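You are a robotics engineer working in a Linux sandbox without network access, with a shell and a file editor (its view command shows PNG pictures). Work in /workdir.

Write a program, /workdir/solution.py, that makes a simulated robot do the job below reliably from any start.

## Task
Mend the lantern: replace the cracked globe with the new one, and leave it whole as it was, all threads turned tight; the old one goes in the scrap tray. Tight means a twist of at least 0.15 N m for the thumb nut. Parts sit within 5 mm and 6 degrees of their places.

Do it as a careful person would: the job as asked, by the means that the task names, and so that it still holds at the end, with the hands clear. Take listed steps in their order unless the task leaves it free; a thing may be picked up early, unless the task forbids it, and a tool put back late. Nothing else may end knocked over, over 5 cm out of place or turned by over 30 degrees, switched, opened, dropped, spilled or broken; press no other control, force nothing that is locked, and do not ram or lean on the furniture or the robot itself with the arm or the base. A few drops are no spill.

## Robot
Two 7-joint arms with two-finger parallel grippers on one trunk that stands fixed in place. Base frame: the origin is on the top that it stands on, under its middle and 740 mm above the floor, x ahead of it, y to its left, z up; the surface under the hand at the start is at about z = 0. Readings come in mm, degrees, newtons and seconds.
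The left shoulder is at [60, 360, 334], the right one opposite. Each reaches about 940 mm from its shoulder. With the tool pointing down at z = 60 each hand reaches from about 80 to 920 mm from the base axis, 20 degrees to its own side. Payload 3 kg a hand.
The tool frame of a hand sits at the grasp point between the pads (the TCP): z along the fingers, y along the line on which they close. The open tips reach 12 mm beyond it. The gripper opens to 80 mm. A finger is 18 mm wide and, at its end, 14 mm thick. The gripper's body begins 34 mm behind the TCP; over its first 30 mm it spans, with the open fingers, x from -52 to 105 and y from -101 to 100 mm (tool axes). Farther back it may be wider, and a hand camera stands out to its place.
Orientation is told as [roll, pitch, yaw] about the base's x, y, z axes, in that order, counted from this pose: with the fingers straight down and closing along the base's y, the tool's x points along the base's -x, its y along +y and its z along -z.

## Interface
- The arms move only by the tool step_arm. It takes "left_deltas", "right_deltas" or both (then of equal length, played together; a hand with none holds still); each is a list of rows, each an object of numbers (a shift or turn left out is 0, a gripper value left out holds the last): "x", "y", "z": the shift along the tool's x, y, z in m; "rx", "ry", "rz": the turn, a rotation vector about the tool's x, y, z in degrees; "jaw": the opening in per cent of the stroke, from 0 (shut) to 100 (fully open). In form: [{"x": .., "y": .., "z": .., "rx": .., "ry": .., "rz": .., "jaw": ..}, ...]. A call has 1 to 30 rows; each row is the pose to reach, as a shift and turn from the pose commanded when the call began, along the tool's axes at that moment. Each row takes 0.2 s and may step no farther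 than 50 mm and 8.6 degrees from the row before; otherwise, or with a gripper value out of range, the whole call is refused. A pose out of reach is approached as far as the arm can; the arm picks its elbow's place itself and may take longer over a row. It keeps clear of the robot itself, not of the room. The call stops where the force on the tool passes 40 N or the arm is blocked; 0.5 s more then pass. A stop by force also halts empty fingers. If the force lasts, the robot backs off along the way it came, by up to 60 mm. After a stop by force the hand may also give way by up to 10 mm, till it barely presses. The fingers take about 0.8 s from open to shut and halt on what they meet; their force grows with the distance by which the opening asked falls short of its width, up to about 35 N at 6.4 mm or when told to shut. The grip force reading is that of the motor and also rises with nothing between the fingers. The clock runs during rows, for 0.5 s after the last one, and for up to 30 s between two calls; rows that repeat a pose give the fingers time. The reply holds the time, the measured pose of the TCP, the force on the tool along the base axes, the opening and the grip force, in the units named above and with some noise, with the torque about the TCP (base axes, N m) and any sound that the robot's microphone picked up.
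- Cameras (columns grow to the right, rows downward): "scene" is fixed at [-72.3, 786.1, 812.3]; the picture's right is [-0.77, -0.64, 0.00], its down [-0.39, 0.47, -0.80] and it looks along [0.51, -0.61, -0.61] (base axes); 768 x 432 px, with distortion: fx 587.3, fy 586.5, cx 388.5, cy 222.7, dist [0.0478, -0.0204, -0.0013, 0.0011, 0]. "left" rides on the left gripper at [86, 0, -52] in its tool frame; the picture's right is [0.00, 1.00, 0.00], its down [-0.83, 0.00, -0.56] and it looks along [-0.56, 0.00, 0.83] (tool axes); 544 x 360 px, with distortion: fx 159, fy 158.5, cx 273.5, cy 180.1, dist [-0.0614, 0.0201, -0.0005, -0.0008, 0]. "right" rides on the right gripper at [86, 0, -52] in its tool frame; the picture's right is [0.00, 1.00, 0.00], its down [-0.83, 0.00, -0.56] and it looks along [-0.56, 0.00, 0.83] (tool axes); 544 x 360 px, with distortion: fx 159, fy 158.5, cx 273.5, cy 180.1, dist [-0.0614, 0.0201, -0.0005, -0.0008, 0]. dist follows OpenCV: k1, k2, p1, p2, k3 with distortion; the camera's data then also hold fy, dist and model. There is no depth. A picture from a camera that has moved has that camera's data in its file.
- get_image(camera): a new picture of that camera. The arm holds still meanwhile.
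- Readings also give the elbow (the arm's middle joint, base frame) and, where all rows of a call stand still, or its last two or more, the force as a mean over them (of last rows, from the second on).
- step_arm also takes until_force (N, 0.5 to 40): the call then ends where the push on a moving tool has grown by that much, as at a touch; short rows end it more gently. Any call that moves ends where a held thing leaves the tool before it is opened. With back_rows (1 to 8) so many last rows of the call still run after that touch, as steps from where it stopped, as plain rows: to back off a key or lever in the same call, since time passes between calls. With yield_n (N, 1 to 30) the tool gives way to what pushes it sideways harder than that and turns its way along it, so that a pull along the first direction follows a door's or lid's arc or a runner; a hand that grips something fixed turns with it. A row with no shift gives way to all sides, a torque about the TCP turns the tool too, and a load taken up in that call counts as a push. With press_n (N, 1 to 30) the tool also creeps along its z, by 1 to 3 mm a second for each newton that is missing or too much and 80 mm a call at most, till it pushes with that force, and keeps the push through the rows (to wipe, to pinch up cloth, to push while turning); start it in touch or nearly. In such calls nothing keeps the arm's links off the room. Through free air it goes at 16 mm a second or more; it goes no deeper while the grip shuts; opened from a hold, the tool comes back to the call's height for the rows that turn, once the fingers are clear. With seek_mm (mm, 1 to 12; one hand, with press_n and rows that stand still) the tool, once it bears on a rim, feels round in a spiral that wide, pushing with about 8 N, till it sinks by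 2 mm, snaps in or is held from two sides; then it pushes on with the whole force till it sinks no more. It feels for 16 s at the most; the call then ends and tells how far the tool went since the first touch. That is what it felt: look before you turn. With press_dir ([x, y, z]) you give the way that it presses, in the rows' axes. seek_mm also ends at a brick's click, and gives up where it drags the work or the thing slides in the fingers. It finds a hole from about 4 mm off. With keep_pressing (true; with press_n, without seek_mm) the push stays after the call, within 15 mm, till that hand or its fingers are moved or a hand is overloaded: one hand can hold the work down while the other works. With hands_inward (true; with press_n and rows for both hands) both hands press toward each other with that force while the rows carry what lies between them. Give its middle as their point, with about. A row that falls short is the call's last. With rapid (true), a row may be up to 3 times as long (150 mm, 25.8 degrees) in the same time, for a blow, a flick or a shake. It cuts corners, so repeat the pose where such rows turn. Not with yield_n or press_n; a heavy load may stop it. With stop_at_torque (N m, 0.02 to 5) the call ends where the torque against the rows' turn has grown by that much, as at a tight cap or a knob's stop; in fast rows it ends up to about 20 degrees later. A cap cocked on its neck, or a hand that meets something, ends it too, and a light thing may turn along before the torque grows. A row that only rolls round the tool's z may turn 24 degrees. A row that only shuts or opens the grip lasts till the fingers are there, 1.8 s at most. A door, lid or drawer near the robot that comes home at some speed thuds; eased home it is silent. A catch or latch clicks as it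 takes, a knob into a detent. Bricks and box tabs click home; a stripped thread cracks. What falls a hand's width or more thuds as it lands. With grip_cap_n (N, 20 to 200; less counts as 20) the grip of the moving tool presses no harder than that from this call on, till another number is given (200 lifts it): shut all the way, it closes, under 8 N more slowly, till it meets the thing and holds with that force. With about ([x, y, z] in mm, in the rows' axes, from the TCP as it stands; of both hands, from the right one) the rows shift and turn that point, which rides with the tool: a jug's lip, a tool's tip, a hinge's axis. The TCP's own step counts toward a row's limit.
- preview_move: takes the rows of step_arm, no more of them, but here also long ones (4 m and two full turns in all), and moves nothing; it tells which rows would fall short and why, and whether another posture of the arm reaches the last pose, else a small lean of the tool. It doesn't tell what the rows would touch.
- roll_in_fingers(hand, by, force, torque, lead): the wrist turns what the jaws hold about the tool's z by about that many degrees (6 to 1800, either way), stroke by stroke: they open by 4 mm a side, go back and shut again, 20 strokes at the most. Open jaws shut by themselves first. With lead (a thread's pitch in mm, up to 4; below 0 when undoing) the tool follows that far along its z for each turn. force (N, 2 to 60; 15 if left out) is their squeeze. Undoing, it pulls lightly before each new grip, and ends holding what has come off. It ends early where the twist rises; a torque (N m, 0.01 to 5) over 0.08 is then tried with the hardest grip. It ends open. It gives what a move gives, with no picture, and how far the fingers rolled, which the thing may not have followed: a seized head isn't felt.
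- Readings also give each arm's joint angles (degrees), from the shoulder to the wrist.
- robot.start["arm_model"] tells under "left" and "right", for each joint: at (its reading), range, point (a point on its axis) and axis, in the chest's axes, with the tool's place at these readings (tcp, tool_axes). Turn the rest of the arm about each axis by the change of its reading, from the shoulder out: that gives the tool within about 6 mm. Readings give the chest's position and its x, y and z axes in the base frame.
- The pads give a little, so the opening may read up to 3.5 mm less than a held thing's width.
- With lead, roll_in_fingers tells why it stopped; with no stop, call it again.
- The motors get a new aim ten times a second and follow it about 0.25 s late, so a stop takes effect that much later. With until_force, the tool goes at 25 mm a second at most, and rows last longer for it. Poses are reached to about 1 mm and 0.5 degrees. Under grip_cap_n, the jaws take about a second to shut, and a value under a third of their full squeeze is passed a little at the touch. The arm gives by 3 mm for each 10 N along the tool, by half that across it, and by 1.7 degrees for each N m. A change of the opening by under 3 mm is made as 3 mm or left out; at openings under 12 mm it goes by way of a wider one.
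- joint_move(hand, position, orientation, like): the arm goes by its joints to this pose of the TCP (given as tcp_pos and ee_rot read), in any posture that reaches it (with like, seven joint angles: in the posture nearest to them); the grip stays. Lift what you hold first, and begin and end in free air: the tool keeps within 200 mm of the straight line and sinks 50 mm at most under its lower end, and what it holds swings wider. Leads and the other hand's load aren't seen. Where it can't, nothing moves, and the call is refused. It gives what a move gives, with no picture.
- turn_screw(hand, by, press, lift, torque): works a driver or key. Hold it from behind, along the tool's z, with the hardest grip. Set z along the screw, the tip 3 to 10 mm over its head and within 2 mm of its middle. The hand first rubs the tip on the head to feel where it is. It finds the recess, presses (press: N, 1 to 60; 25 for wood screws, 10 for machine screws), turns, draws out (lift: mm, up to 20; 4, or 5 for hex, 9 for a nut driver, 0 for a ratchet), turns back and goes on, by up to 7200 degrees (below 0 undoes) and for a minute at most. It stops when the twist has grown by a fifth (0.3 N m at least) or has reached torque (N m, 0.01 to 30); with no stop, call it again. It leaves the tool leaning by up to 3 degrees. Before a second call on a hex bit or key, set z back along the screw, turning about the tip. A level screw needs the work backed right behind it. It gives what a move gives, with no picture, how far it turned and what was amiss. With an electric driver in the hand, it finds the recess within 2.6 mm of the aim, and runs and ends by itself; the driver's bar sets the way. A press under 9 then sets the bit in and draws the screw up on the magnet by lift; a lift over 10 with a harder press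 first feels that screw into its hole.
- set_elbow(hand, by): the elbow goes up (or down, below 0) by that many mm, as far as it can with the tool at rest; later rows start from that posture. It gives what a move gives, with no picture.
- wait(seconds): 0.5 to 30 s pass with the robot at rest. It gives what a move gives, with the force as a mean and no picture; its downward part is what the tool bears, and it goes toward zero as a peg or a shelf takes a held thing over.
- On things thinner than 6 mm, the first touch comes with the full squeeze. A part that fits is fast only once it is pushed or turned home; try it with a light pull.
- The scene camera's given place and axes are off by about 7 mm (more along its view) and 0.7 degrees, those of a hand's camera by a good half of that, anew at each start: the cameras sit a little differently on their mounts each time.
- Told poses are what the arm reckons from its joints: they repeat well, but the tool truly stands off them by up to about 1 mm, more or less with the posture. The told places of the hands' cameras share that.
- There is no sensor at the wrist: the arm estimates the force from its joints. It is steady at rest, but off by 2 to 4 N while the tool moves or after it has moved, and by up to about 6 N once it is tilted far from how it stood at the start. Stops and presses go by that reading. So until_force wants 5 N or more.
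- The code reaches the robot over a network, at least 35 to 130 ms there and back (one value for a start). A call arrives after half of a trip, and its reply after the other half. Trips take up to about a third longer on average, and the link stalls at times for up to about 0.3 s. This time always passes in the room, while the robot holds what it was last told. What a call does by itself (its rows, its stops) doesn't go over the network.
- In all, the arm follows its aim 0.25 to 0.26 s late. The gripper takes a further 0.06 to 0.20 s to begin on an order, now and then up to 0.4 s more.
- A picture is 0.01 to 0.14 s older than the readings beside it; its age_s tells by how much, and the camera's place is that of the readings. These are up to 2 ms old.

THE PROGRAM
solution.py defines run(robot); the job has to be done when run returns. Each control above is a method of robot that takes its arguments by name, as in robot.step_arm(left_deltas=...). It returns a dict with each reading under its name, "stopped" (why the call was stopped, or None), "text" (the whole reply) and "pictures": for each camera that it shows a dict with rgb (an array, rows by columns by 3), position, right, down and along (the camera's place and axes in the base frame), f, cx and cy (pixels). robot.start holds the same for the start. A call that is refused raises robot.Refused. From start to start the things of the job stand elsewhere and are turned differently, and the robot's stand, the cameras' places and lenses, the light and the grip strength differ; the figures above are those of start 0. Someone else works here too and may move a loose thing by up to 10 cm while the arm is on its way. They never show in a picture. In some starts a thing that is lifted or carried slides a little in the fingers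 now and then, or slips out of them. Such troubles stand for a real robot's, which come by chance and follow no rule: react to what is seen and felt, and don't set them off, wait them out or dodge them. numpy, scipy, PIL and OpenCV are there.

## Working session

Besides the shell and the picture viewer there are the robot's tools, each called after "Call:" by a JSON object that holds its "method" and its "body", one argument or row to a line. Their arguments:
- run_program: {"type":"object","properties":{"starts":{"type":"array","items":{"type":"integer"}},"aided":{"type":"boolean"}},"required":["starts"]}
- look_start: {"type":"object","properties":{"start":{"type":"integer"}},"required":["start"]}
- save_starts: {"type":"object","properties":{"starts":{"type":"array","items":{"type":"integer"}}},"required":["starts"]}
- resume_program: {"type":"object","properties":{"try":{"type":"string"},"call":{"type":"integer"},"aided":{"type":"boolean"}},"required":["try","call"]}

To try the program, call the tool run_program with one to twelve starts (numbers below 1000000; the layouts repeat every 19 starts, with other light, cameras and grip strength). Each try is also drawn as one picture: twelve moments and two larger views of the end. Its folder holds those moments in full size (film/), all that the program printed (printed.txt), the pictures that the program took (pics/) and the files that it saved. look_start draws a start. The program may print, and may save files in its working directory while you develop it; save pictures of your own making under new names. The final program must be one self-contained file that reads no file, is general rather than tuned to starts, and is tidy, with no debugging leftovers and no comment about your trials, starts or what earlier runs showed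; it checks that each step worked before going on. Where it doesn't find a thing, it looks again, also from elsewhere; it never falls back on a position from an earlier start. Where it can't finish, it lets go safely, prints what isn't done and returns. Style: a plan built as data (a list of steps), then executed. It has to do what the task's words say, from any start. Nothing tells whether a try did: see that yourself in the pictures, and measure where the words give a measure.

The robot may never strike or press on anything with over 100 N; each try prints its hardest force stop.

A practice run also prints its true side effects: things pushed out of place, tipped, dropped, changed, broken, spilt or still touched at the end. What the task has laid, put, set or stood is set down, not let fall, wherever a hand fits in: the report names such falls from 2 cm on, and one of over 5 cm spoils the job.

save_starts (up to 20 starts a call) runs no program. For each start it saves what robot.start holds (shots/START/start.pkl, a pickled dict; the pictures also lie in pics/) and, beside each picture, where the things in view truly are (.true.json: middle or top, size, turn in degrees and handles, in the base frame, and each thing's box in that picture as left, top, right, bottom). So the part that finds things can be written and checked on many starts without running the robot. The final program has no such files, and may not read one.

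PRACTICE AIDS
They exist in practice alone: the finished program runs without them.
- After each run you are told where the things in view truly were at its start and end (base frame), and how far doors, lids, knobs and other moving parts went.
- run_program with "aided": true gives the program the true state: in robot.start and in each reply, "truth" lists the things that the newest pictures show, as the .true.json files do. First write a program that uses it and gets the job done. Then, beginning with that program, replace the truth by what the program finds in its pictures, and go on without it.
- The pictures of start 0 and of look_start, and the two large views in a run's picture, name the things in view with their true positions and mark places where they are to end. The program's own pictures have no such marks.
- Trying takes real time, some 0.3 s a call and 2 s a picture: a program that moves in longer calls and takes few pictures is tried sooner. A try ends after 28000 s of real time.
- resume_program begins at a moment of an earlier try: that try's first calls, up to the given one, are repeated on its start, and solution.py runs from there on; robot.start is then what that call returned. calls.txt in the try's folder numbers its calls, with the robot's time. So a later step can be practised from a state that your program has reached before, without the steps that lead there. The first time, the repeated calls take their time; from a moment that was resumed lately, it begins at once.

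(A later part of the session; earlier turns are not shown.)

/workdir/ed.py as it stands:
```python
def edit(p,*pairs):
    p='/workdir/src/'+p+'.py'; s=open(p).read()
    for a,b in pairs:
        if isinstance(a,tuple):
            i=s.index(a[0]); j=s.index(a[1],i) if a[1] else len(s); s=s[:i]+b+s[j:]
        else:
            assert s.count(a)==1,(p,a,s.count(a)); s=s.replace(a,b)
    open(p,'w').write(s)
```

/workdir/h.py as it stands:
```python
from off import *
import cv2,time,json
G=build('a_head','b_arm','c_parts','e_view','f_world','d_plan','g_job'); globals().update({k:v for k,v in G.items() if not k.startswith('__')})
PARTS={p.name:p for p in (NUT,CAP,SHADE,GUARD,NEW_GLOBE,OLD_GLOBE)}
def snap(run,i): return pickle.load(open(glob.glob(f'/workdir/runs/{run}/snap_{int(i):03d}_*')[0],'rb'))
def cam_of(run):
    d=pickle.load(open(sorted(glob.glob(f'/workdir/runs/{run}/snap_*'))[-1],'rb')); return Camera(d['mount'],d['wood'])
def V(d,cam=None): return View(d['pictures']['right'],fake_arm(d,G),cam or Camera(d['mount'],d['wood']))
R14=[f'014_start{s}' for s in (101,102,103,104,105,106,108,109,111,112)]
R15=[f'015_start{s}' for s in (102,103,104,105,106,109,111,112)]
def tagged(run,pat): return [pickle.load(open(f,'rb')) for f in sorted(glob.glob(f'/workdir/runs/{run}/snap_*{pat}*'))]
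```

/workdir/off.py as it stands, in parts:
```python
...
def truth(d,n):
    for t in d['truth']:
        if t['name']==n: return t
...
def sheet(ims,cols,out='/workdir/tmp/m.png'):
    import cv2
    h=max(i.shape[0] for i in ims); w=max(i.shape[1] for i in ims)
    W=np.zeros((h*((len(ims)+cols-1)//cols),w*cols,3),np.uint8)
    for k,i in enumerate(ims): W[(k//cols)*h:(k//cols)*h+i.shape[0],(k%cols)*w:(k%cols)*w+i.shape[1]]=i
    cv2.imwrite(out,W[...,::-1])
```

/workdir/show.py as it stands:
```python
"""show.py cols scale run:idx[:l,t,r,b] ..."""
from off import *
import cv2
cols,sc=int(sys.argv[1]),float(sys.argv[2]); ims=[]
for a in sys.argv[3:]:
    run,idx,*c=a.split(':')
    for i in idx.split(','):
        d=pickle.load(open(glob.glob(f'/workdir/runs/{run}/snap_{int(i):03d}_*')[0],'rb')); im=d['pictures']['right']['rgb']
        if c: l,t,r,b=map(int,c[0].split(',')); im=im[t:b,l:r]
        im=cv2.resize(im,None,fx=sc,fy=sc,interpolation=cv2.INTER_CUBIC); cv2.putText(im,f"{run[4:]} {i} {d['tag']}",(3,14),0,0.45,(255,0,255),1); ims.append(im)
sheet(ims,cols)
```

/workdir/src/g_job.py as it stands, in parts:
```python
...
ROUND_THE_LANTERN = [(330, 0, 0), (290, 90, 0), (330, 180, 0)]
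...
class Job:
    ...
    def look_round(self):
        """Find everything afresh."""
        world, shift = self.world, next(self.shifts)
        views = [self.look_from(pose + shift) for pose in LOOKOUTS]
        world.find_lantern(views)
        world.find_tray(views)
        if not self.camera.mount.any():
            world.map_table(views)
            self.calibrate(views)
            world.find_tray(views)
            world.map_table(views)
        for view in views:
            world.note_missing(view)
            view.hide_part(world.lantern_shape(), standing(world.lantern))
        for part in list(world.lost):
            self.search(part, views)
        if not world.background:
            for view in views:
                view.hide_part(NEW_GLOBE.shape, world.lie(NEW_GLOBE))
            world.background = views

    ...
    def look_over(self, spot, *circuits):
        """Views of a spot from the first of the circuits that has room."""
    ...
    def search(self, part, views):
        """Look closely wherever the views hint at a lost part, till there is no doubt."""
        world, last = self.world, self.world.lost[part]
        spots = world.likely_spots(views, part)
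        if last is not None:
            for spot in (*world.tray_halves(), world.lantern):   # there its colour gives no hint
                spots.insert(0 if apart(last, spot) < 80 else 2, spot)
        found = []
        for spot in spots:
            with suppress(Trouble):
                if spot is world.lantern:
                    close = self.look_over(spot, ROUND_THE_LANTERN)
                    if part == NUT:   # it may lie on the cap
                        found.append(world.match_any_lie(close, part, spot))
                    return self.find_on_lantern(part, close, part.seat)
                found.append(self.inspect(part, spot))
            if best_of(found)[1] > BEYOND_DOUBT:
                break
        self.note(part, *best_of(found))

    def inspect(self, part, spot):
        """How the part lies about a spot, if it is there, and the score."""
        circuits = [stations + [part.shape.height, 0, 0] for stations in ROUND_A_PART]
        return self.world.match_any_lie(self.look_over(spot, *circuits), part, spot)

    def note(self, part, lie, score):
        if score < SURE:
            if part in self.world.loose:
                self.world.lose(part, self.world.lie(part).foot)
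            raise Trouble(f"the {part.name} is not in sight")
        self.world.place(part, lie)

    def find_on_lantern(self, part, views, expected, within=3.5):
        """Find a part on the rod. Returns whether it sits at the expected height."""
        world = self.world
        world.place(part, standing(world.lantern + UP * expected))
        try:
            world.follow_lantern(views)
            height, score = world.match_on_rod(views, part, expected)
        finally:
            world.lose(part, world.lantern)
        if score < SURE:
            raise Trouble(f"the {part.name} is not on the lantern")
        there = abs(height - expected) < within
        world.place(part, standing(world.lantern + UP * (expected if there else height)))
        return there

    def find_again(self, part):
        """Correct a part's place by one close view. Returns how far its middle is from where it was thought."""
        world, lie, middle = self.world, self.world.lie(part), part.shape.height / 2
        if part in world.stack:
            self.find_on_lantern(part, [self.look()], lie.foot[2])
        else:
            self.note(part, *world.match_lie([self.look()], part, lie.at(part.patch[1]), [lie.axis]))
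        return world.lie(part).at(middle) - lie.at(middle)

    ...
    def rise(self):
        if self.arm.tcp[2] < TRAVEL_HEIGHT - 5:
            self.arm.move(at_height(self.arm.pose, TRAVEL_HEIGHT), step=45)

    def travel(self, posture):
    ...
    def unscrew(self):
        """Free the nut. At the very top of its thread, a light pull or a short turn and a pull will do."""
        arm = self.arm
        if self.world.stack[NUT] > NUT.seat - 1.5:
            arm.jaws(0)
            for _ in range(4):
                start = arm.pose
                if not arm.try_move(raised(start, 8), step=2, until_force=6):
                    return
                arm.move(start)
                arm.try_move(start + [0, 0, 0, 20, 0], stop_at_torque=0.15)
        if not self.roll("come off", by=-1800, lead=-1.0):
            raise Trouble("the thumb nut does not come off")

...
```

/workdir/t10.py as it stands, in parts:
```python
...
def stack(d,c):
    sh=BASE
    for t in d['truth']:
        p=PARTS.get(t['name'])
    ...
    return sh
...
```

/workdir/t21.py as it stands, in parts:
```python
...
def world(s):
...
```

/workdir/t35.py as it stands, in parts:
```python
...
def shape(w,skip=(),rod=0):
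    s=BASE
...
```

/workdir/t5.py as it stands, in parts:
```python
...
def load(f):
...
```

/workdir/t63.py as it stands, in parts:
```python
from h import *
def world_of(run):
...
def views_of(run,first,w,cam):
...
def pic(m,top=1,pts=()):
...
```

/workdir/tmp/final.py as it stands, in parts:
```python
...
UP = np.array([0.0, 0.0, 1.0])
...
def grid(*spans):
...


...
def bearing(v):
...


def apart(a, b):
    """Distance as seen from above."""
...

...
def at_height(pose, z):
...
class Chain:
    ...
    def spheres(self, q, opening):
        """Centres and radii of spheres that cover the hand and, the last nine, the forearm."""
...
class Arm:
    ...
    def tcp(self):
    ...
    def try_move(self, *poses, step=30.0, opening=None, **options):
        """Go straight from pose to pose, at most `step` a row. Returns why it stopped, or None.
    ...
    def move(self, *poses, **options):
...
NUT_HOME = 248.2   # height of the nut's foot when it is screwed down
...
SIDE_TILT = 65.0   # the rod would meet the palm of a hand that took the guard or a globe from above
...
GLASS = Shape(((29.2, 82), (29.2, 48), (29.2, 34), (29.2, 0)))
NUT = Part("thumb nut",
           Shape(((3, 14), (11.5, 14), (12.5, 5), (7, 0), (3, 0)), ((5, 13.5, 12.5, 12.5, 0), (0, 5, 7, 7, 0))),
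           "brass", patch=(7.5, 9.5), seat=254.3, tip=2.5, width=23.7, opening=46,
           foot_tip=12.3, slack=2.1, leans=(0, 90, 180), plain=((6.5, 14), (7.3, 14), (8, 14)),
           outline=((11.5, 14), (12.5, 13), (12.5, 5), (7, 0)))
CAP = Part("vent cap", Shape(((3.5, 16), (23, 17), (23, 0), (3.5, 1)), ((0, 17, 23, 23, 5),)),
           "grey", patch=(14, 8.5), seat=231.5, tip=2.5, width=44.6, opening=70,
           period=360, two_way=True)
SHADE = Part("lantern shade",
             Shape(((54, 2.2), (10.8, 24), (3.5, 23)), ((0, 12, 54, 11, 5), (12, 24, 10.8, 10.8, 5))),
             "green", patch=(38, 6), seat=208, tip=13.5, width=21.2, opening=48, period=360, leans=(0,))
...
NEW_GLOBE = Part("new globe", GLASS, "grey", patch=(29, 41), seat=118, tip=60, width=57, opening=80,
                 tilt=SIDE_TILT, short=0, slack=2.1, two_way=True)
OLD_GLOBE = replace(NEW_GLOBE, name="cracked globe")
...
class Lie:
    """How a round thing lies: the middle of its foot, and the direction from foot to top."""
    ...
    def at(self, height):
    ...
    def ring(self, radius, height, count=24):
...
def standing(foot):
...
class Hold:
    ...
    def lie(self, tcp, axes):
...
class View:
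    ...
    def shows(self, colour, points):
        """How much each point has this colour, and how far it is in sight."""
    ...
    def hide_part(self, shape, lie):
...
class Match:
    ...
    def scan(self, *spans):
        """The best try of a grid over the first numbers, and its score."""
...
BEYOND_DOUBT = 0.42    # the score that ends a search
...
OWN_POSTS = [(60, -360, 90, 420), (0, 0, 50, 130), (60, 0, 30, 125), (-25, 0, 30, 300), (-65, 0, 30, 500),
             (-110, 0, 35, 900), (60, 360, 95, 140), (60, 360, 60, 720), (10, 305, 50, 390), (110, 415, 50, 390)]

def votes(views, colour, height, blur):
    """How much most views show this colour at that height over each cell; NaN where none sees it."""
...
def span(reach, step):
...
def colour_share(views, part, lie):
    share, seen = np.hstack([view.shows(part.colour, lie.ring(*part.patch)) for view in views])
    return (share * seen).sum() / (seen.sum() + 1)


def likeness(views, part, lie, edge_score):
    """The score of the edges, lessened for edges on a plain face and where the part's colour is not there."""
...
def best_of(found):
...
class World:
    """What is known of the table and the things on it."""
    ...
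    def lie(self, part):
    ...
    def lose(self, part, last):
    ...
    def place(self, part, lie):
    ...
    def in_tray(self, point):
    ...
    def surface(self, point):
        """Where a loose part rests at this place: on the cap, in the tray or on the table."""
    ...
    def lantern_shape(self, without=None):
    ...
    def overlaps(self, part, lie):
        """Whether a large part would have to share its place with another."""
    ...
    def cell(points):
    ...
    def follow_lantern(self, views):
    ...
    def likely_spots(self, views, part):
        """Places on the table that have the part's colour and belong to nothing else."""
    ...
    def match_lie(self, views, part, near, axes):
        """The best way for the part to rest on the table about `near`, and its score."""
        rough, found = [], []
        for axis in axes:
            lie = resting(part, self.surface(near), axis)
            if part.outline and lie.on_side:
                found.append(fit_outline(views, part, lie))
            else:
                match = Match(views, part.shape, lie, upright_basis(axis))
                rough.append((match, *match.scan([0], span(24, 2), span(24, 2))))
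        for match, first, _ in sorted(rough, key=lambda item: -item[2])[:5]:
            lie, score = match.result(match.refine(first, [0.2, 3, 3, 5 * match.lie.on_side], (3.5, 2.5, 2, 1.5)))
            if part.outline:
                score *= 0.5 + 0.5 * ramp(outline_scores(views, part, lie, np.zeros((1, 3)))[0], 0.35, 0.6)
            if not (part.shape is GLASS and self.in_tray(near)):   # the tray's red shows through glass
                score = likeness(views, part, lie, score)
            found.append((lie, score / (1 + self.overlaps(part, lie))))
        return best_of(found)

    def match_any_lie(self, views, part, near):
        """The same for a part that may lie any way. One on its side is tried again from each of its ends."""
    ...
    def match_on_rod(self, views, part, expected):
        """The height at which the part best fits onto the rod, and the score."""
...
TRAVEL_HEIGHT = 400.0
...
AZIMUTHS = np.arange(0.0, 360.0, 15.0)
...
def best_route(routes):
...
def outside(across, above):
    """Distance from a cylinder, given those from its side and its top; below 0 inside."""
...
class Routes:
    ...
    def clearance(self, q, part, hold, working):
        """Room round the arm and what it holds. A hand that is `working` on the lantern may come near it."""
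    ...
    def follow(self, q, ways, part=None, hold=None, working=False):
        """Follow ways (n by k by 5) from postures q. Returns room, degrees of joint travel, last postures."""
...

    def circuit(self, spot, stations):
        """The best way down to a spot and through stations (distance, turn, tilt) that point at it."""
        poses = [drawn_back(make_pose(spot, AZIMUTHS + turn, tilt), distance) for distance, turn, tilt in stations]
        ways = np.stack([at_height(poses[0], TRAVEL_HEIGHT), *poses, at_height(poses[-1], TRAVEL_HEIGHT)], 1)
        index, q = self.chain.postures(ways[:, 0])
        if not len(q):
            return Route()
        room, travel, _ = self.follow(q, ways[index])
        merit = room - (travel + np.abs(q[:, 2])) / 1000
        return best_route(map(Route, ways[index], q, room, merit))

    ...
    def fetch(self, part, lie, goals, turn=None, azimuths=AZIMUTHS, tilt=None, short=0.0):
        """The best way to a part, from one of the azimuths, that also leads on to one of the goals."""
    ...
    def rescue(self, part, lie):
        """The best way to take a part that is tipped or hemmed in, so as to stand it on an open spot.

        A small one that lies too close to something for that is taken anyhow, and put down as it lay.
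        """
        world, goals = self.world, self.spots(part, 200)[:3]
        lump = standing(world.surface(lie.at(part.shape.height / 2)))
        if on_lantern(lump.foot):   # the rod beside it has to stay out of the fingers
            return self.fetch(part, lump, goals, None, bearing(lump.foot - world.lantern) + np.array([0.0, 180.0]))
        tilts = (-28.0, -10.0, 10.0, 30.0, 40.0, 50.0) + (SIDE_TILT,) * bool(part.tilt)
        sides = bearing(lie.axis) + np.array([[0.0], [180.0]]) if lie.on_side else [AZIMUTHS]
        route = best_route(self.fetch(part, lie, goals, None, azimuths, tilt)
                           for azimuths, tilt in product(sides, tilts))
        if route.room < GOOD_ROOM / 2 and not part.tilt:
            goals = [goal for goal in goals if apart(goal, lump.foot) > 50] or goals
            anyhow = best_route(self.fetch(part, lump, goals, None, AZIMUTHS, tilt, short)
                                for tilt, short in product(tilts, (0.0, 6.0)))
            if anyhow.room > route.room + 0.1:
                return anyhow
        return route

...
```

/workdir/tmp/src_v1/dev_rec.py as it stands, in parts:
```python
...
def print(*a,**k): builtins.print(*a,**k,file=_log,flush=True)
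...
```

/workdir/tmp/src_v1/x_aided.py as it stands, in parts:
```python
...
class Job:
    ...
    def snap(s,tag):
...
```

```bash
cd /workdir; cat > t69.py <<'E'
from t21 import *
w,R=world(16); ch=R.chain
print(open('runs/030_start339/log.txt').readline())
for target,z,tilt,az,s,why,pose,q in pickle.load(open('runs/030_start339/probe.pkl','rb')):
    c,r=ch.spheres(q[None],80); c=c[0]
    if target[1]:
        g=apart(c,np.array([60,360.]))-r
    else:
        g=np.min([outside(apart(c,post)-post[2],c[...,2]-post[3])-r for post in np.array(OWN_POSTS[1:6],float)],0)
    k=g.argmin()
    print(target,z,tilt,az,(s or '')[:22],pose[:2].round(),(why[0].split('(')[1][7:40] if why else ''),f'gap {g[k]:.0f} sphere {k} at {c[k].round()}')
E
python3 t69.py
```

```text
[36.5, 0.9, -89.9, 105.0, 0.9, 75.1, -0.8]

(60, 360) 110 0 0 it fell short [188. 299.]  the arm would meet the robot's b gap 88 sphere 11 at [188. 299. 321.]
(60, 360) 110 0 45 it fell short [238. 273.] the arm would meet the robot's bo gap 99 sphere 0 at [187. 323. 174.]
(60, 360) 110 0 90 it fell short [236. 275.] the arm would meet the robot's bo gap 102 sphere 0 at [165. 275. 173.]
(60, 360) 110 0 135 it fell short [222. 282.]  the arm would meet the other arm gap 75 sphere 6 at [158. 346. 174.]
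(60, 360) 110 0 180 it fell short [213. 286.]  the arm would meet the other arm gap 73 sphere 6 at [123. 286. 172.]
(60, 360) 110 0 225 it fell short [237. 274.] the arm would meet the robot's bo gap 99 sphere 4 at [187. 325. 174.]
(60, 360) 110 0 270 it fell short [235. 275.] the arm would meet the robot's bo gap 100 sphere 4 at [162. 275. 174.]
(60, 360) 110 0 315 it fell short [179. 302.]  the arm would meet the other arm gap 79 sphere 11 at [180. 302. 320.]
(60, 360) 270 0 0 it fell short [195. 294.]  the arm would meet the other arm gap 92 sphere 18 at [107. 219. 476.]
(60, 360) 270 0 45 it fell short [223. 281.]  the arm would meet the other arm gap 83 sphere 0 at [173. 332. 334.]
(60, 360) 270 0 90 it fell short [208. 289.]  the arm would meet the other arm gap 71 sphere 0 at [136. 290. 334.]
(60, 360) 270 0 135 it fell short [229. 278.]  the arm would meet the other arm gap 77 sphere 18 at [119. 241. 476.]
(60, 360) 270 0 180 it fell short [214. 286.]  the arm would meet the other arm gap 74 sphere 6 at [124. 285. 334.]
(60, 360) 270 0 225 it fell short [223. 281.]  the arm would meet the other arm gap 82 sphere 4 at [172. 333. 333.]
(60, 360) 270 0 270 it fell short [207. 290.]  the arm would meet the other arm gap 70 sphere 4 at [135. 289. 334.]
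(60, 360) 270 0 315 it fell short [178. 303.]  the arm would meet the other arm gap 78 sphere 11 at [179. 304. 480.]
(60, 360) 400 0 0 it fell short [210. 287.]  the arm would meet the other arm gap 101 sphere 18 at [119. 215. 607.]
(60, 360) 400 0 45 it fell short [213. 286.]  the arm would meet the other arm gap 72 sphere 0 at [162. 337. 464.]
(60, 360) 400 0 90 it fell short [213. 286.]  the arm would meet the other arm gap 77 sphere 0 at [141. 286. 465.]
(60, 360) 400 0 135 it fell short [212. 287.]  the arm would meet the other arm gap 66 sphere 6 at [150. 351. 465.]
(60, 360) 400 0 180 it fell short [212. 287.]  the arm would meet the other arm gap 71 sphere 6 at [122. 287. 464.]
(60, 360) 400 0 225 it fell short [212. 287.]  the arm would meet the other arm gap 70 sphere 4 at [161. 339. 463.]
(60, 360) 400 0 270 it fell short [212. 287.]  the arm would meet the other arm gap 74 sphere 4 at [139. 288. 462.]
(60, 360) 400 0 315 it fell short [210. 287.]  the arm would meet the other arm gap 101 sphere 18 at [119. 215. 607.]
(60, 360) 110 30 0 it fell short [256. 265.] the arm would meet the other arm; gap 77 sphere 11 at [151. 265. 291.]
(60, 360) 110 30 45 it fell short [251. 267.] the arm would meet the robot's bo gap 102 sphere 0 at [179. 296. 165.]
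(60, 360) 110 30 135 it fell short [174. 305.]  the arm would meet the other arm gap 61 sphere 6 at [142. 338. 210.]
(60, 360) 110 30 180 it fell short [175. 304.]  the arm would meet the robot's b gap 65 sphere 6 at [129. 304. 210.]
(60, 360) 110 30 315 it fell short [281. 253.] the arm would meet the other arm; gap 86 sphere 18 at [134. 238. 294.]
(60, 360) 110 65 0 it fell short [292. 248.] the arm would meet the robot's bo gap 65 sphere 11 at [101. 248. 198.]
(60, 360) 110 65 45 it fell short [253. 266.] the arm would meet the robot's bo gap 99 sphere 0 at [161. 276. 136.]
(60, 360) 110 65 90 it fell short [203. 290.]  the arm would meet the robot's b gap 108 sphere 12 at [156. 293. 109.]
(60, 360) 110 65 135 stopped in row 7 (righ [392. 203.]  gap 343 sphere 12 at [357. 171. 188.]
(60, 360) 270 65 0 it fell short [330. 228.] the arm would meet the other arm; gap 99 sphere 11 at [139. 229. 358.]
(60, 360) 270 65 45 it fell short [221. 281.]  the arm would meet the other arm gap 65 sphere 0 at [130. 291. 297.]
(60, 360) 270 65 90 it fell short [170. 306.]  the arm would meet the other arm gap 72 sphere 12 at [123. 309. 269.]
(60, 360) 270 65 135  [125. 328.]  gap 61 sphere 12 at [ 91. 297. 270.]
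(60, 360) 270 65 315 it fell short [370. 209.] the arm would meet the other arm; gap 77 sphere 18 at [153. 265. 345.]
(60, 360) 400 65 0 it fell short [292. 248.] the arm would meet the other arm; gap 65 sphere 11 at [102. 248. 489.]
(60, 360) 400 65 45 it fell short [219. 283.]  the arm would meet the other arm gap 62 sphere 0 at [127. 293. 427.]
(60, 360) 400 65 90 it fell short [162. 310.]  the arm would meet the other arm gap 63 sphere 12 at [115. 313. 399.]
(60, 360) 400 65 135 it fell short [132. 324.]  the arm would meet the other arm gap 68 sphere 12 at [ 97. 293. 398.]
(60, 360) 110 -25 0 it fell short [175. 304.]  the arm would meet the robot's b gap 90 sphere 18 at [166. 260. 341.]
(60, 360) 110 -25 90 it fell short [249. 268.] the arm would meet the robot's bo gap 99 sphere 18 at [185. 268. 338.]
(60, 360) 110 -25 180 it fell short [255. 266.] the arm would meet the robot's bo gap 88 sphere 11 at [165. 265. 300.]
(60, 360) 110 -25 225 it fell short [250. 268.] the arm would meet the robot's bo gap 101 sphere 4 at [180. 300. 168.]
(60, 360) 110 -25 270 it fell short [221. 281.]  the arm would meet the other arm gap 94 sphere 18 at [108. 218. 308.]
(60, 360) 110 -25 315 it fell short [172. 305.]  the arm would meet the robot's b gap 96 sphere 5 at [166. 312. 169.]
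(0, 0) 110 0 0  [67.  0.]  gap 2 sphere 18 at [-13. -84. 318.]
(0, 0) 110 0 180 it fell short [111.  -1.]  the arm would meet the robot's b gap -8 sphere 6 at [ 21.  -1. 174.]
(0, 0) 110 0 270 it fell short [108.   1.]  the arm would meet the robot's b gap -27 sphere 14 at [ 61.   1. 107.]
(0, 0) 270 0 0  [66.  1.]  gap -4 sphere 18 at [-24. -71. 477.]
(0, 0) 270 0 90 it fell short [72.  1.]  the arm would meet the robot's b gap -1 sphere 13 at [ 16.   1. 287.]
(0, 0) 270 0 180 it fell short [74. -1.]  the arm would meet the robot's b gap -5 sphere 6 at [-16.  -1. 333.]
(0, 0) 270 0 270 it fell short [73. -0.]  the arm would meet the robot's b gap -0 sphere 15 at [ 17.  -0. 287.]
(0, 0) 110 30 0 it fell short [136.   1.]  the arm would meet the robot's b gap -28 sphere 11 at [ 31.   1. 293.]
(0, 0) 110 30 180  [66. -1.]  gap -10 sphere 6 at [ 19.  -1. 209.]
(0, 0) 110 30 270 it fell short [104.  -0.]  the arm would meet the robot's b gap -26 sphere 14 at [ 57.  -1. 108.]
(0, 0) 110 65 0 it fell short [260.   0.] the arm would meet the robot's bo gap 9 sphere 10 at [110.   1. 180.]
(0, 0) 110 65 180 stopped in row 6 (righ [330.   1.]  gap 239 sphere 23 at [ 182. -199.  597.]
(0, 0) 110 65 270 it fell short [78.  0.]  the arm would meet the robot's b gap -28 sphere 14 at [ 31.  -3. 109.]
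(0, 0) 270 65 0 it fell short [226.  -0.] the arm would meet the robot's bo gap 13 sphere 11 at [ 36.   0. 359.]
(0, 0) 270 65 180  [66. -1.]  gap 61 sphere 14 at [ 63.  46. 268.]
(0, 0) 270 65 270 it fell short [108.  -1.]  the arm would meet the other arm gap 20 sphere 4 at [ 36.  56. 297.]
(0, 0) 110 -25 0 stopped in row 7 (righ [331.   1.]  gap 220 sphere 23 at [  89. -249.  645.]
(0, 0) 110 -25 180 it fell short [142.   0.]  the arm would meet the robot's b gap -24 sphere 6 at [ 33.  -0. 130.]
(0, 0) 110 -25 270 it fell short [107.   0.]  the arm would meet the robot's b gap -27 sphere 14 at [ 60.   2. 107.]
```

```bash
cd /workdir; python3 - <<'E'
from ed import edit
edit('c_parts',
 ("           period=360, two_way=True)","           foot_tip=14.5, period=360, two_way=True)"),
 ("tilt=SIDE_TILT, short=0, slack=2.1, two_way=True)","tilt=SIDE_TILT, short=0, foot_tip=22, slack=2.1, two_way=True)"))
edit('f_world',
 ("(60, 360, 60, 720)","(60, 360, 70, 720)"),
 ("""    share, seen = np.hstack([view.shows(part.colour, lie.ring(*part.patch)) for view in views])
""","""    ring = lie.ring(*part.patch)
    share, seen = np.hstack([view.shows(part.colour, ring) for view in views])
    if part == OLD_GLOBE:   # soot hides the far side of its pale band
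        seen *= np.hstack([((ring - ring.mean(0)) * (view.position - ring)).sum(1) > 0 for view in views])
"""),
 ("""            if not (part.shape is GLASS and self.in_tray(near)):   # the tray's red shows through glass
                score = likeness(views, part, lie, score)
            found.append((lie, score / (1 + self.overlaps(part, lie))))""",
  """            found.append((lie, likeness(views, part, lie, score) / (1 + self.overlaps(part, lie))))"""))
edit('d_plan',
 ("""        sides = bearing(lie.axis) + np.array([[0.0], [180.0]]) if lie.on_side else [AZIMUTHS]
        route = best_route(self.fetch(part, lie, goals, None, azimuths, tilt)
                           for azimuths, tilt in product(sides, tilts))
""","""        sides = bearing(lie.axis) + np.array([[0.0], [180.0]]) if lie.on_side else [AZIMUTHS]
        ends = [lie] + [Lie(lie.at(part.shape.height), -lie.axis)] * (part.two_way and lie.on_side)
        route = best_route(self.fetch(part, either, goals, None, azimuths, tilt)
                           for either, azimuths, tilt in product(ends, sides, tilts))
"""),
 ("    def circuit(self, spot, stations):","""    def escape(self, q, pose):
        \"\"\"The end of the slanting way up that has the most room.\"\"\"
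        shifts = grid((-80, 0, 80), (-80, 0, 80), [0], (-25, 0, 25), (0, -pose[4])).reshape(-1, 5)
        ways = np.stack(np.broadcast_arrays(pose, at_height(pose + shifts, TRAVEL_HEIGHT)), 1)
        room, _, last = self.follow(np.tile(q, (len(ways), 1)), ways)
        return ways[(room + self.clearance(last, None, None, False).clip(max=4) / 10).argmax(), 1]

    def circuit(self, spot, stations):"""))
edit('g_job',
 ("""        if self.arm.tcp[2] < TRAVEL_HEIGHT - 5:
            self.arm.move(at_height(self.arm.pose, TRAVEL_HEIGHT), step=45)
""","""        arm = self.arm
        if arm.tcp[2] < TRAVEL_HEIGHT - 5 and arm.try_move(at_height(arm.pose, TRAVEL_HEIGHT), step=45):
            arm.move(self.routes.escape(arm.joints, arm.pose), step=20)
"""),
 (("        found = []\n        for spot in spots:","    def inspect("),'''        found = []
        for spot in spots:
            with suppress(Trouble):
                found.append(self.inspect_lantern(part) if spot is world.lantern else self.inspect(part, spot))
            if best_of(found)[1] > BEYOND_DOUBT:
                break
        self.note(part, *best_of(found))

    def inspect_lantern(self, part):
        """How the part sits on the rod or, the nut, lies on the cap, if it does, and the score."""
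        views = self.look_over(self.world.lantern, ROUND_THE_LANTERN)
        found = [self.match_on_lantern(part, views, part.seat)]
        if part == NUT and found[0][1] < BEYOND_DOUBT:
            found.append(self.world.match_any_lie(views, part, self.world.lantern))
        return best_of(found)

'''),
 (("    def find_on_lantern(","    def find_again("),'''    def match_on_lantern(self, part, views, expected, within=3.5):
        """How a part sits on the rod, and the score. A height near the expected one is taken as that."""
        world, last = self.world, self.world.lost.get(part, self.world.lantern)
        world.place(part, standing(world.lantern + UP * expected))
        try:
            world.follow_lantern(views)
            height, score = world.match_on_rod(views, part, expected)
        finally:
            world.lose(part, last)
        return standing(world.lantern + UP * (expected if abs(height - expected) < within else height)), score

    def find_on_lantern(self, part, views, expected, within=3.5):
        """Find a part on the rod. Returns whether it sits at the expected height."""
        self.note(part, *self.match_on_lantern(part, views, expected, within))
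        return self.world.stack[part] == expected

'''))
E
grep -n "world.lantern" src/g_job.py | head -40
```

```text
50:            view.hide_part(world.lantern_shape(), standing(world.lantern))
67:        self.bring(part, lambda: [self.world.lantern + UP * part.seat])
77:        views = self.look_over(world.lantern, ROUND_THE_LANTERN)
112:        match = Match(views + self.look_over(world.lantern, ROUND_THE_LANTERN), world.lantern_shape(),
113:                      standing(world.lantern))
120:        world.lantern, self.camera.mount = lie.foot, best[5:]
135:            for spot in (*world.tray_halves(), world.lantern):   # there its colour gives no hint
140:                found.append(self.inspect_lantern(part) if spot is world.lantern else self.inspect(part, spot))
147:        views = self.look_over(self.world.lantern, ROUND_THE_LANTERN)
150:            found.append(self.world.match_any_lie(views, part, self.world.lantern))
167:        world, last = self.world, self.world.lost.get(part, self.world.lantern)
168:        world.place(part, standing(world.lantern + UP * expected))
174:        return standing(world.lantern + UP * (expected if abs(height - expected) < within else height)), score
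351:            if self.press_down(world.lantern + UP * part.seat + offset, azimuth, part.slack):
```

```bash
cd /workdir; python3 - <<'E'
from ed import edit
edit('g_job',("        return self.world.stack[part] == expected\n","        return abs(self.world.stack[part] - expected) < within\n"))
E
cat > t70.py <<'E'
from t63 import *
import copy
from collections import Counter,defaultdict
runs=sorted(glob.glob('runs/01[456]_*')+glob.glob('runs/02[1-8]_*'))[int(sys.argv[1])::2]; out=[]
for r in runs:
    run=r[5:]; fs=sorted(glob.glob(r+'/snap_*'))
    if len(fs)<9 or 'look_round' not in fs[0]: continue
    idx=[i for i,f in enumerate(fs) if 'look_round' in f and 'look_over' not in f]; firsts=[]
    for i in idx:
        if (not firsts or i>=firsts[-1]+5) and all(j in idx for j in range(i,i+5)): firsts.append(i)
    w,cam=world_of(run); seen=set()
    for first in firsts:
        T={}
        for i in range(first,first+5):
            for t in snap(run,i).get('truth') or []: T[t['name']]=t
        if not T: break
        L=snap(run,first+4)['lantern']
        if L is not None: w.lantern=L
        w.stack={p:(NUT_HOME if p==NUT else p.seat) for n,p in PARTS.items() if n in T and T[n]['centre'][2]>140}
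        vs=views_of(run,first,w,cam)
        loose={n:T[n] for n in PARTS if n in T and -5<T[n]['centre'][2]<100}
        for n,t in loose.items():
            key=(n,tuple(np.round(np.array(t['centre'])/10))); c=np.array(t['centre'])
            if key in seen or w.in_tray(c): continue
            seen.add(key); p=PARTS[n]; w.lost={p:None}
            others={PARTS[k]:standing(w.surface(np.array(v['centre']))) for k,v in loose.items() if k!=n}
            res=[]
            w.loose=others; res.append(w.likely_spots(vs,p))
            v2=[copy.copy(v) for v in vs]
            for v in v2:
                v.open=v.open.copy()
                for o,l in others.items(): v.hide_part(o.shape,l)
            res.append(w.likely_spots(v2,p)); w.loose={}; res.append(w.likely_spots(v2,p))
            ranks=[next((i for i,x in enumerate(sp) if np.abs(x-c)[:2].max()<(26 if t['tilt']<20 or not p.tilt else 50)),9) for sp in res]
            out.append((run,first,n,c.tolist(),t['tilt'],ranks))
        if not w.background:
            for v in vs: v.hide_part(NEW_GLOBE.shape,standing(np.array(T['new globe']['centre'])*[1,1,0]))
            w.background=vs
        elif 0: pass
pickle.dump(out,open(f'tmp/ranks{sys.argv[1]}.pkl','wb'))
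E
(python3 t70.py 0 & python3 t70.py 1; wait); python3 - <<'E'
import pickle
from collections import Counter
o=pickle.load(open('/workdir/tmp/ranks0.pkl','rb'))+pickle.load(open('/workdir/tmp/ranks1.pkl','rb'))
for n in sorted({x[2] for x in o}):
    for k in range(3): print(n,('zero','zero+hide','hide')[k],sorted(Counter(x[5][k] for x in o if x[2]==n).items()))
for x in o:
    if max(x[5])>1: print(x)
E
```

```text
cracked globe zero [(0, 3), (9, 1)]
cracked globe zero+hide [(0, 4)]
cracked globe hide [(0, 4)]
globe guard zero [(0, 45), (1, 5), (2, 3), (3, 2)]
globe guard zero+hide [(0, 53), (1, 2)]
globe guard hide [(0, 52), (1, 3)]
lantern shade zero [(0, 47), (9, 3)]
lantern shade zero+hide [(0, 47), (9, 3)]
lantern shade hide [(0, 47), (9, 3)]
new globe zero [(0, 93), (1, 3)]
new globe zero+hide [(0, 95), (1, 1)]
new globe hide [(0, 94), (1, 2)]
thumb nut zero [(0, 88)]
thumb nut zero+hide [(0, 88)]
thumb nut hide [(0, 88)]
vent cap zero [(0, 59), (1, 4), (2, 2), (9, 1)]
vent cap zero+hide [(0, 65), (9, 1)]
vent cap hide [(0, 63), (1, 1), (4, 1), (9, 1)]
('016_start2', 51, 'vent cap', [569.0, 11.0, 9.0], 180, [0, 0, 4])
('016_start2', 51, 'lantern shade', [320.0, -137.0, 12.0], 180, [9, 9, 9])
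('016_start4', 197, 'globe guard', [506.0, -6.0, 37.0], 90, [2, 0, 0])
('016_start4', 240, 'lantern shade', [303.0, 178.0, 12.0], 0, [9, 9, 9])
('023_start200', 64, 'globe guard', [626.0, 53.0, 49.0], 0, [2, 0, 0])
('023_start208', 52, 'vent cap', [485.0, -115.0, 9.0], 0, [2, 0, 0])
('028_start330', 45, 'cracked globe', [459.0, 160.0, 29.0], 90, [9, 0, 0])
('015_start103', 98, 'globe guard', [584.0, -114.0, 37.0], 90, [3, 0, 0])
('016_start7', 178, 'vent cap', [465.0, 95.0, 9.0], 180, [9, 9, 9])
('022_start207', 73, 'lantern shade', [424.0, -109.0, 12.0], 0, [9, 9, 9])
('023_start206', 52, 'vent cap', [441.0, -161.0, 9.0], 0, [2, 0, 0])
('023_start206', 52, 'globe guard', [620.0, -156.0, 49.0], 0, [2, 0, 0])
('023_start206', 110, 'globe guard', [474.0, -249.0, 53.0], 137, [3, 0, 0])
```

```bash
cd /workdir; python3 show.py 3 1 016_start4:240,243,244 022_start207:73,76,77 016_start7:178,181,182; python3 - <<'E'
from h import *
for run,f,n in (('016_start4',240,'lantern shade'),('022_start207',73,'lantern shade'),('016_start7',178,'vent cap')):
    print(run,[ (truth(snap(run,i),n) or {}).get('centre') for i in range(f,f+5)], snap(run,f)['lantern'])
E
```

```text
016_start4 [[303.0, 178.0, 12.0], [303.0, 178.0, 12.0], [303.0, 178.0, 12.0], [303.0, 178.0, 12.0], [303.0, 178.0, 12.0]] [409.67  89.92   0.  ]
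022_start207 [[424.0, -109.0, 12.0], [424.0, -109.0, 12.0], [424.0, -109.0, 12.0], [424.0, -109.0, 12.0], [424.0, -109.0, 12.0]] [199.88 134.94   0.  ]
016_start7 [[465.0, 95.0, 9.0], [465.0, 95.0, 9.0], [465.0, 95.0, 9.0], [465.0, 95.0, 9.0], [465.0, 95.0, 9.0]] [339.06 176.74   0.  ]
```

View /workdir/tmp/m.png

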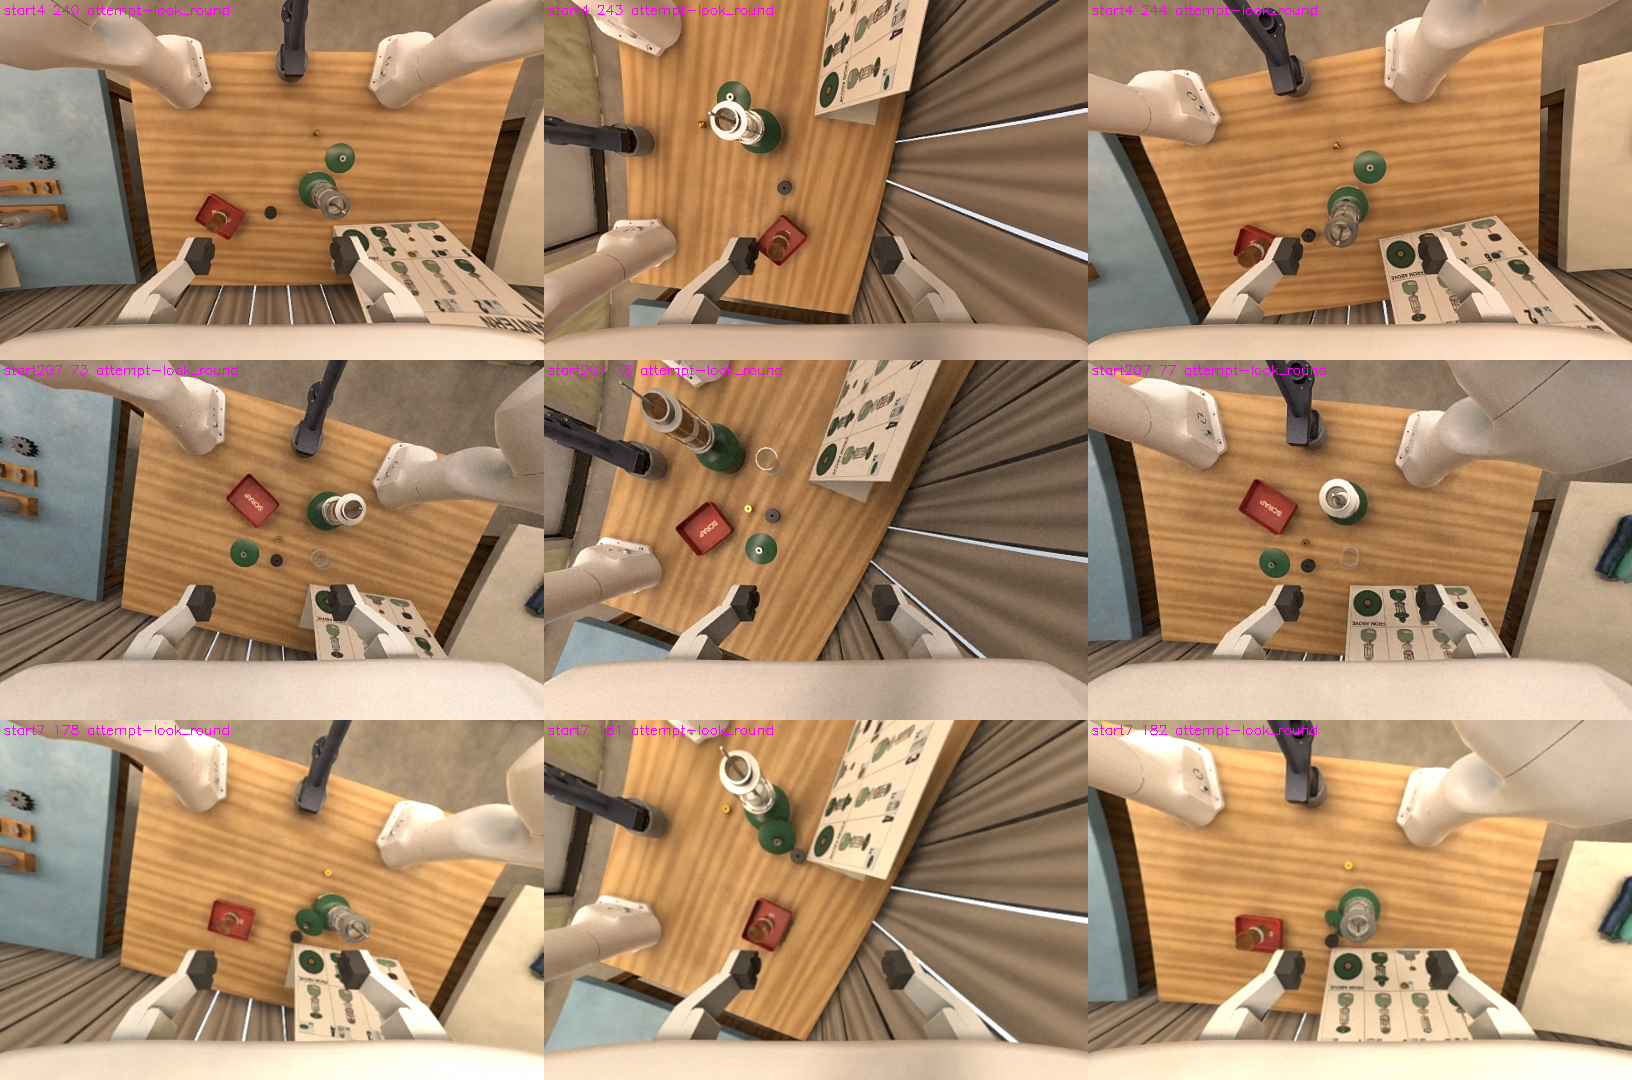

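```bash
cd /workdir; cat > t71.py <<'E'
from t63 import *
ims=[]
for run,first,p,part in (('016_start4',240,(303,178),SHADE),('022_start207',73,(424,-109),SHADE),('016_start7',178,(465,95),CAP)):
    w,cam=world_of(run); bg=views_of(run,0,w,cam); w.lantern=snap(run,first)['lantern']; vs=views_of(run,first,w,cam)
    h,b=min(part.shape.height / 2, part.patch[1]), part.shape.radius / 1.3
    m=votes(vs,part.colour,h,b); m0=votes(bg,part.colour,h,b); ims+=[pic(m,1,[p]),pic(m0,1,[p])]
    c=World.cell(np.array(p,float)); print(m[c],m0[c],w.free[c]); w.background=bg; w.lost={part:None}; print(w.likely_spots(vs,part))
sheet(ims,2)
E
python3 t71.py
```

```text
0.29218033 0.0 204.0833163195855
[array([325., 170.,   0.]), array([295., 245.,   0.]), array([315.,  90.,   0.]), array([245., 180.,   0.]), array([375., 270.,   0.])]
0.27446285 0.0 268.79360111431225
[array([ 390., -110.,    0.]), array([ 470., -120.,    0.]), array([440., -45.,   0.]), array([ 420., -185.,    0.]), array([360., -35.,   0.])]
0.6571957 0.05344984 25.0
[array([435., 100.,   0.]), array([365., 110.,   0.]), array([720., 390.,   0.]), array([725., 330.,   0.]), array([720., 430.,   0.])]
```

View /workdir/tmp/m.png

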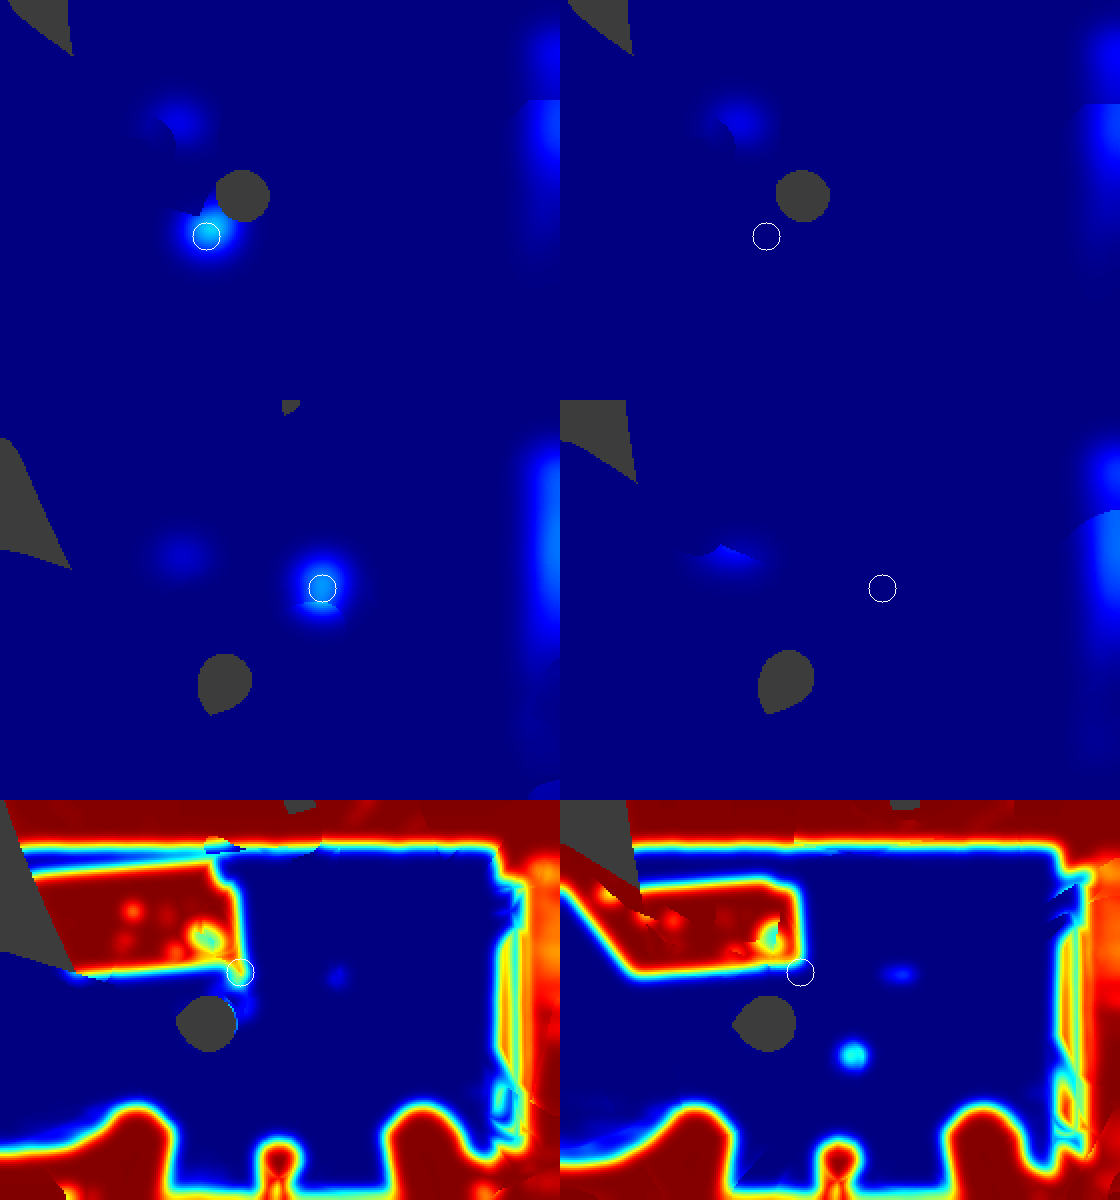

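```bash
cd /workdir; python3 - <<'E'
from ed import edit
edit('f_world',
 ("        rough, found = [], []\n","        rough, found, shifts = [], [], span(max(24, part.shape.radius - 14), 2)\n"),
 ("match.scan([0], span(24, 2), span(24, 2))","match.scan([0], shifts, shifts)"))
edit('g_job',
 ("""            view.hide_part(world.lantern_shape(), standing(world.lantern))
""","""        for view in views:
            view.hide_part(world.lantern_shape(), standing(world.lantern))
            for part, lie in world.loose.items():
                view.hide_part(part.shape, lie)
"""))
E
sed -n 36,62p src/g_job.py; cat t57.py
```

```text
    def look_round(self):
        """Find everything afresh."""
        world, shift = self.world, next(self.shifts)
        views = [self.look_from(pose + shift) for pose in LOOKOUTS]
        world.find_lantern(views)
        world.find_tray(views)
        if not self.camera.mount.any():
            world.map_table(views)
            self.calibrate(views)
            world.find_tray(views)
            world.map_table(views)
        for view in views:
            world.note_missing(view)
        for view in views:
            view.hide_part(world.lantern_shape(), standing(world.lantern))
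            for part, lie in world.loose.items():
                view.hide_part(part.shape, lie)
        for part in list(world.lost):
            self.search(part, views)
        if not world.background:
            for view in views:
                view.hide_part(NEW_GLOBE.shape, world.lie(NEW_GLOBE))
            world.background = views

    def set_aside(self, part):
        self.bring(part, partial(self.routes.parking, part))
from h import *
w=World(); w.tray=np.array([-999.,0,0]); w.tray_yaw=0
for g in pickle.load(open('tmp/groups.pkl','rb')):
    part=PARTS[g['part']]
    if g['part'] not in sys.argv[1:] or len(g['idx'])!=3 or g['tilt']<20: continue
    views=[V(snap(g['run'],i)) for i in g['idx']]; t0=time.time()
    lie,sc=w.match_any_lie(views,part,g['near'])
    print(g['run'],g['idx'][-1],part.name,'true tilt',g['tilt'],f"near off {apart(g['c'],g['near']):.0f} -> lean {lie.lean:.0f} err {apart(lie.at(part.shape.height/2),g['c']):.1f} score {sc:.2f} {time.time()-t0:.0f}s",flush=True)
```

```bash
cd /workdir; cat > t72.py <<'E'
from t63 import *
import re
for r in sorted(glob.glob('runs/028_*'))[int(sys.argv[1])::2]:
    run=r[5:]; w,cam=world_of(run); done=set(); out=[]
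    for l in open(r+'/log.txt'):
        m=re.match(r'\s*\[\d+\|(\d+)\] (lie|rod) cracked globe (?:near )?\[\s*(\S+)\s+(\S+)\s*\].*true c=(\[.*?\]) tilt (\d+)',l)
        if not m or int(m[1]) in done: continue
        i=int(m[1]); done.add(i); f=glob.glob(f'{r}/snap_{i:03d}_*')[0]; near=np.array([float(m[3]),float(m[4]),0]); t=np.array(eval(m[5]))
        vs=[V(snap(run,k)) for k in range(i-2*('look_over' in f),i+1)]
        if m[2]=='rod':
            w.lantern=near; h,sc=w.match_on_rod(vs,OLD_GLOBE,118); out.append(f"rod{len(vs)} {'T' if t[2]>100 else 'f'} {sc:.2f}")
        elif len(vs)==3 and (w.in_tray(near) or apart(near,t)<40):
            lie,sc=w.match_any_lie(vs,OLD_GLOBE,near); out.append(f"{'tray' if w.in_tray(near) else 'table'} {'T' if np.linalg.norm(lie.at(41)-t)<5 else 'f'} {sc:.2f}")
    print(run,*out,sep=' | ',flush=True)
E
(python3 t72.py 0 & python3 t72.py 1; wait)
cat > t73.py <<'E'
from t63 import *
import re
A=[];B=[]
for r in sorted(glob.glob('runs/02[1-7]_*')):
    run=r[5:]; w=World(); w.tray_yaw=0
    for l in open(r+'/log.txt'):
        m=re.match(r'\s*\[\d+\|(\d+)\] (lie|rod) cracked globe (?:near )?\[\s*(\S+)\s+(\S+)\s*\].*true c=(\[.*?\]) tilt (\d+)',l)
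        if not m: continue
        i=int(m[1]); f=glob.glob(f'{r}/snap_{i:03d}_*')[0]; near=np.array([float(m[3]),float(m[4]),0]); w.tray=w.lantern=near
        if 'look_over' in f: continue
        if m[2]=='rod': A.append(w.match_on_rod([V(snap(run,i))],OLD_GLOBE,118)[1])
        else: B.append(w.match_lie([V(snap(run,i))],OLD_GLOBE,near,[UP])[1])
print('rod',len(A),np.sort(A)[:10],np.median(A)); print('tray',len(B),np.sort(B)[:10],np.median(B))
E
python3 t73.py
```

```text
028_start325 | tray f 0.41 | tray f 0.26 | rod1 T 0.45 | rod1 T 0.43 | tray T 0.43
028_start324 | tray f 0.39 | tray f 0.33 | rod1 T 0.41 | rod1 T 0.41 | tray f 0.35 | tray f 0.40 | rod3 f 0.30 | table T 0.45 | table T 0.40 | rod3 f 0.30 | rod1 f 0.20 | rod3 f 0.29 | table T 0.44
028_start327 | tray f 0.24 | tray f 0.35 | rod1 T 0.39 | rod1 T 0.41 | tray f 0.30 | tray f 0.27 | rod3 f 0.27 | table T 0.39
028_start326 | tray f 0.20 | tray f 0.31 | rod1 T 0.49 | rod1 T 0.47 | tray T 0.45
028_start329 | tray f 0.42 | tray f 0.23 | rod1 T 0.47 | rod1 T 0.44 | tray f 0.26 | tray f 0.42
028_start328 | tray f 0.23 | tray f 0.25 | rod1 T 0.47 | rod1 T 0.44 | tray T 0.47
028_start331 | tray f 0.25 | tray f 0.25 | rod1 T 0.43 | rod1 T 0.41 | tray T 0.47
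028_start330 | tray f 0.24 | tray f 0.35 | rod1 T 0.46 | rod1 T 0.42 | tray f 0.28 | rod3 f 0.26 | tray f 0.21
rod 60 [0.36 0.4  0.4  0.4  0.41 0.41 0.41 0.42 0.42 0.42] 0.46657842
tray 31 [0. 0. 0. 0. 0. 0. 0. 0. 0. 0.] 0.0
```

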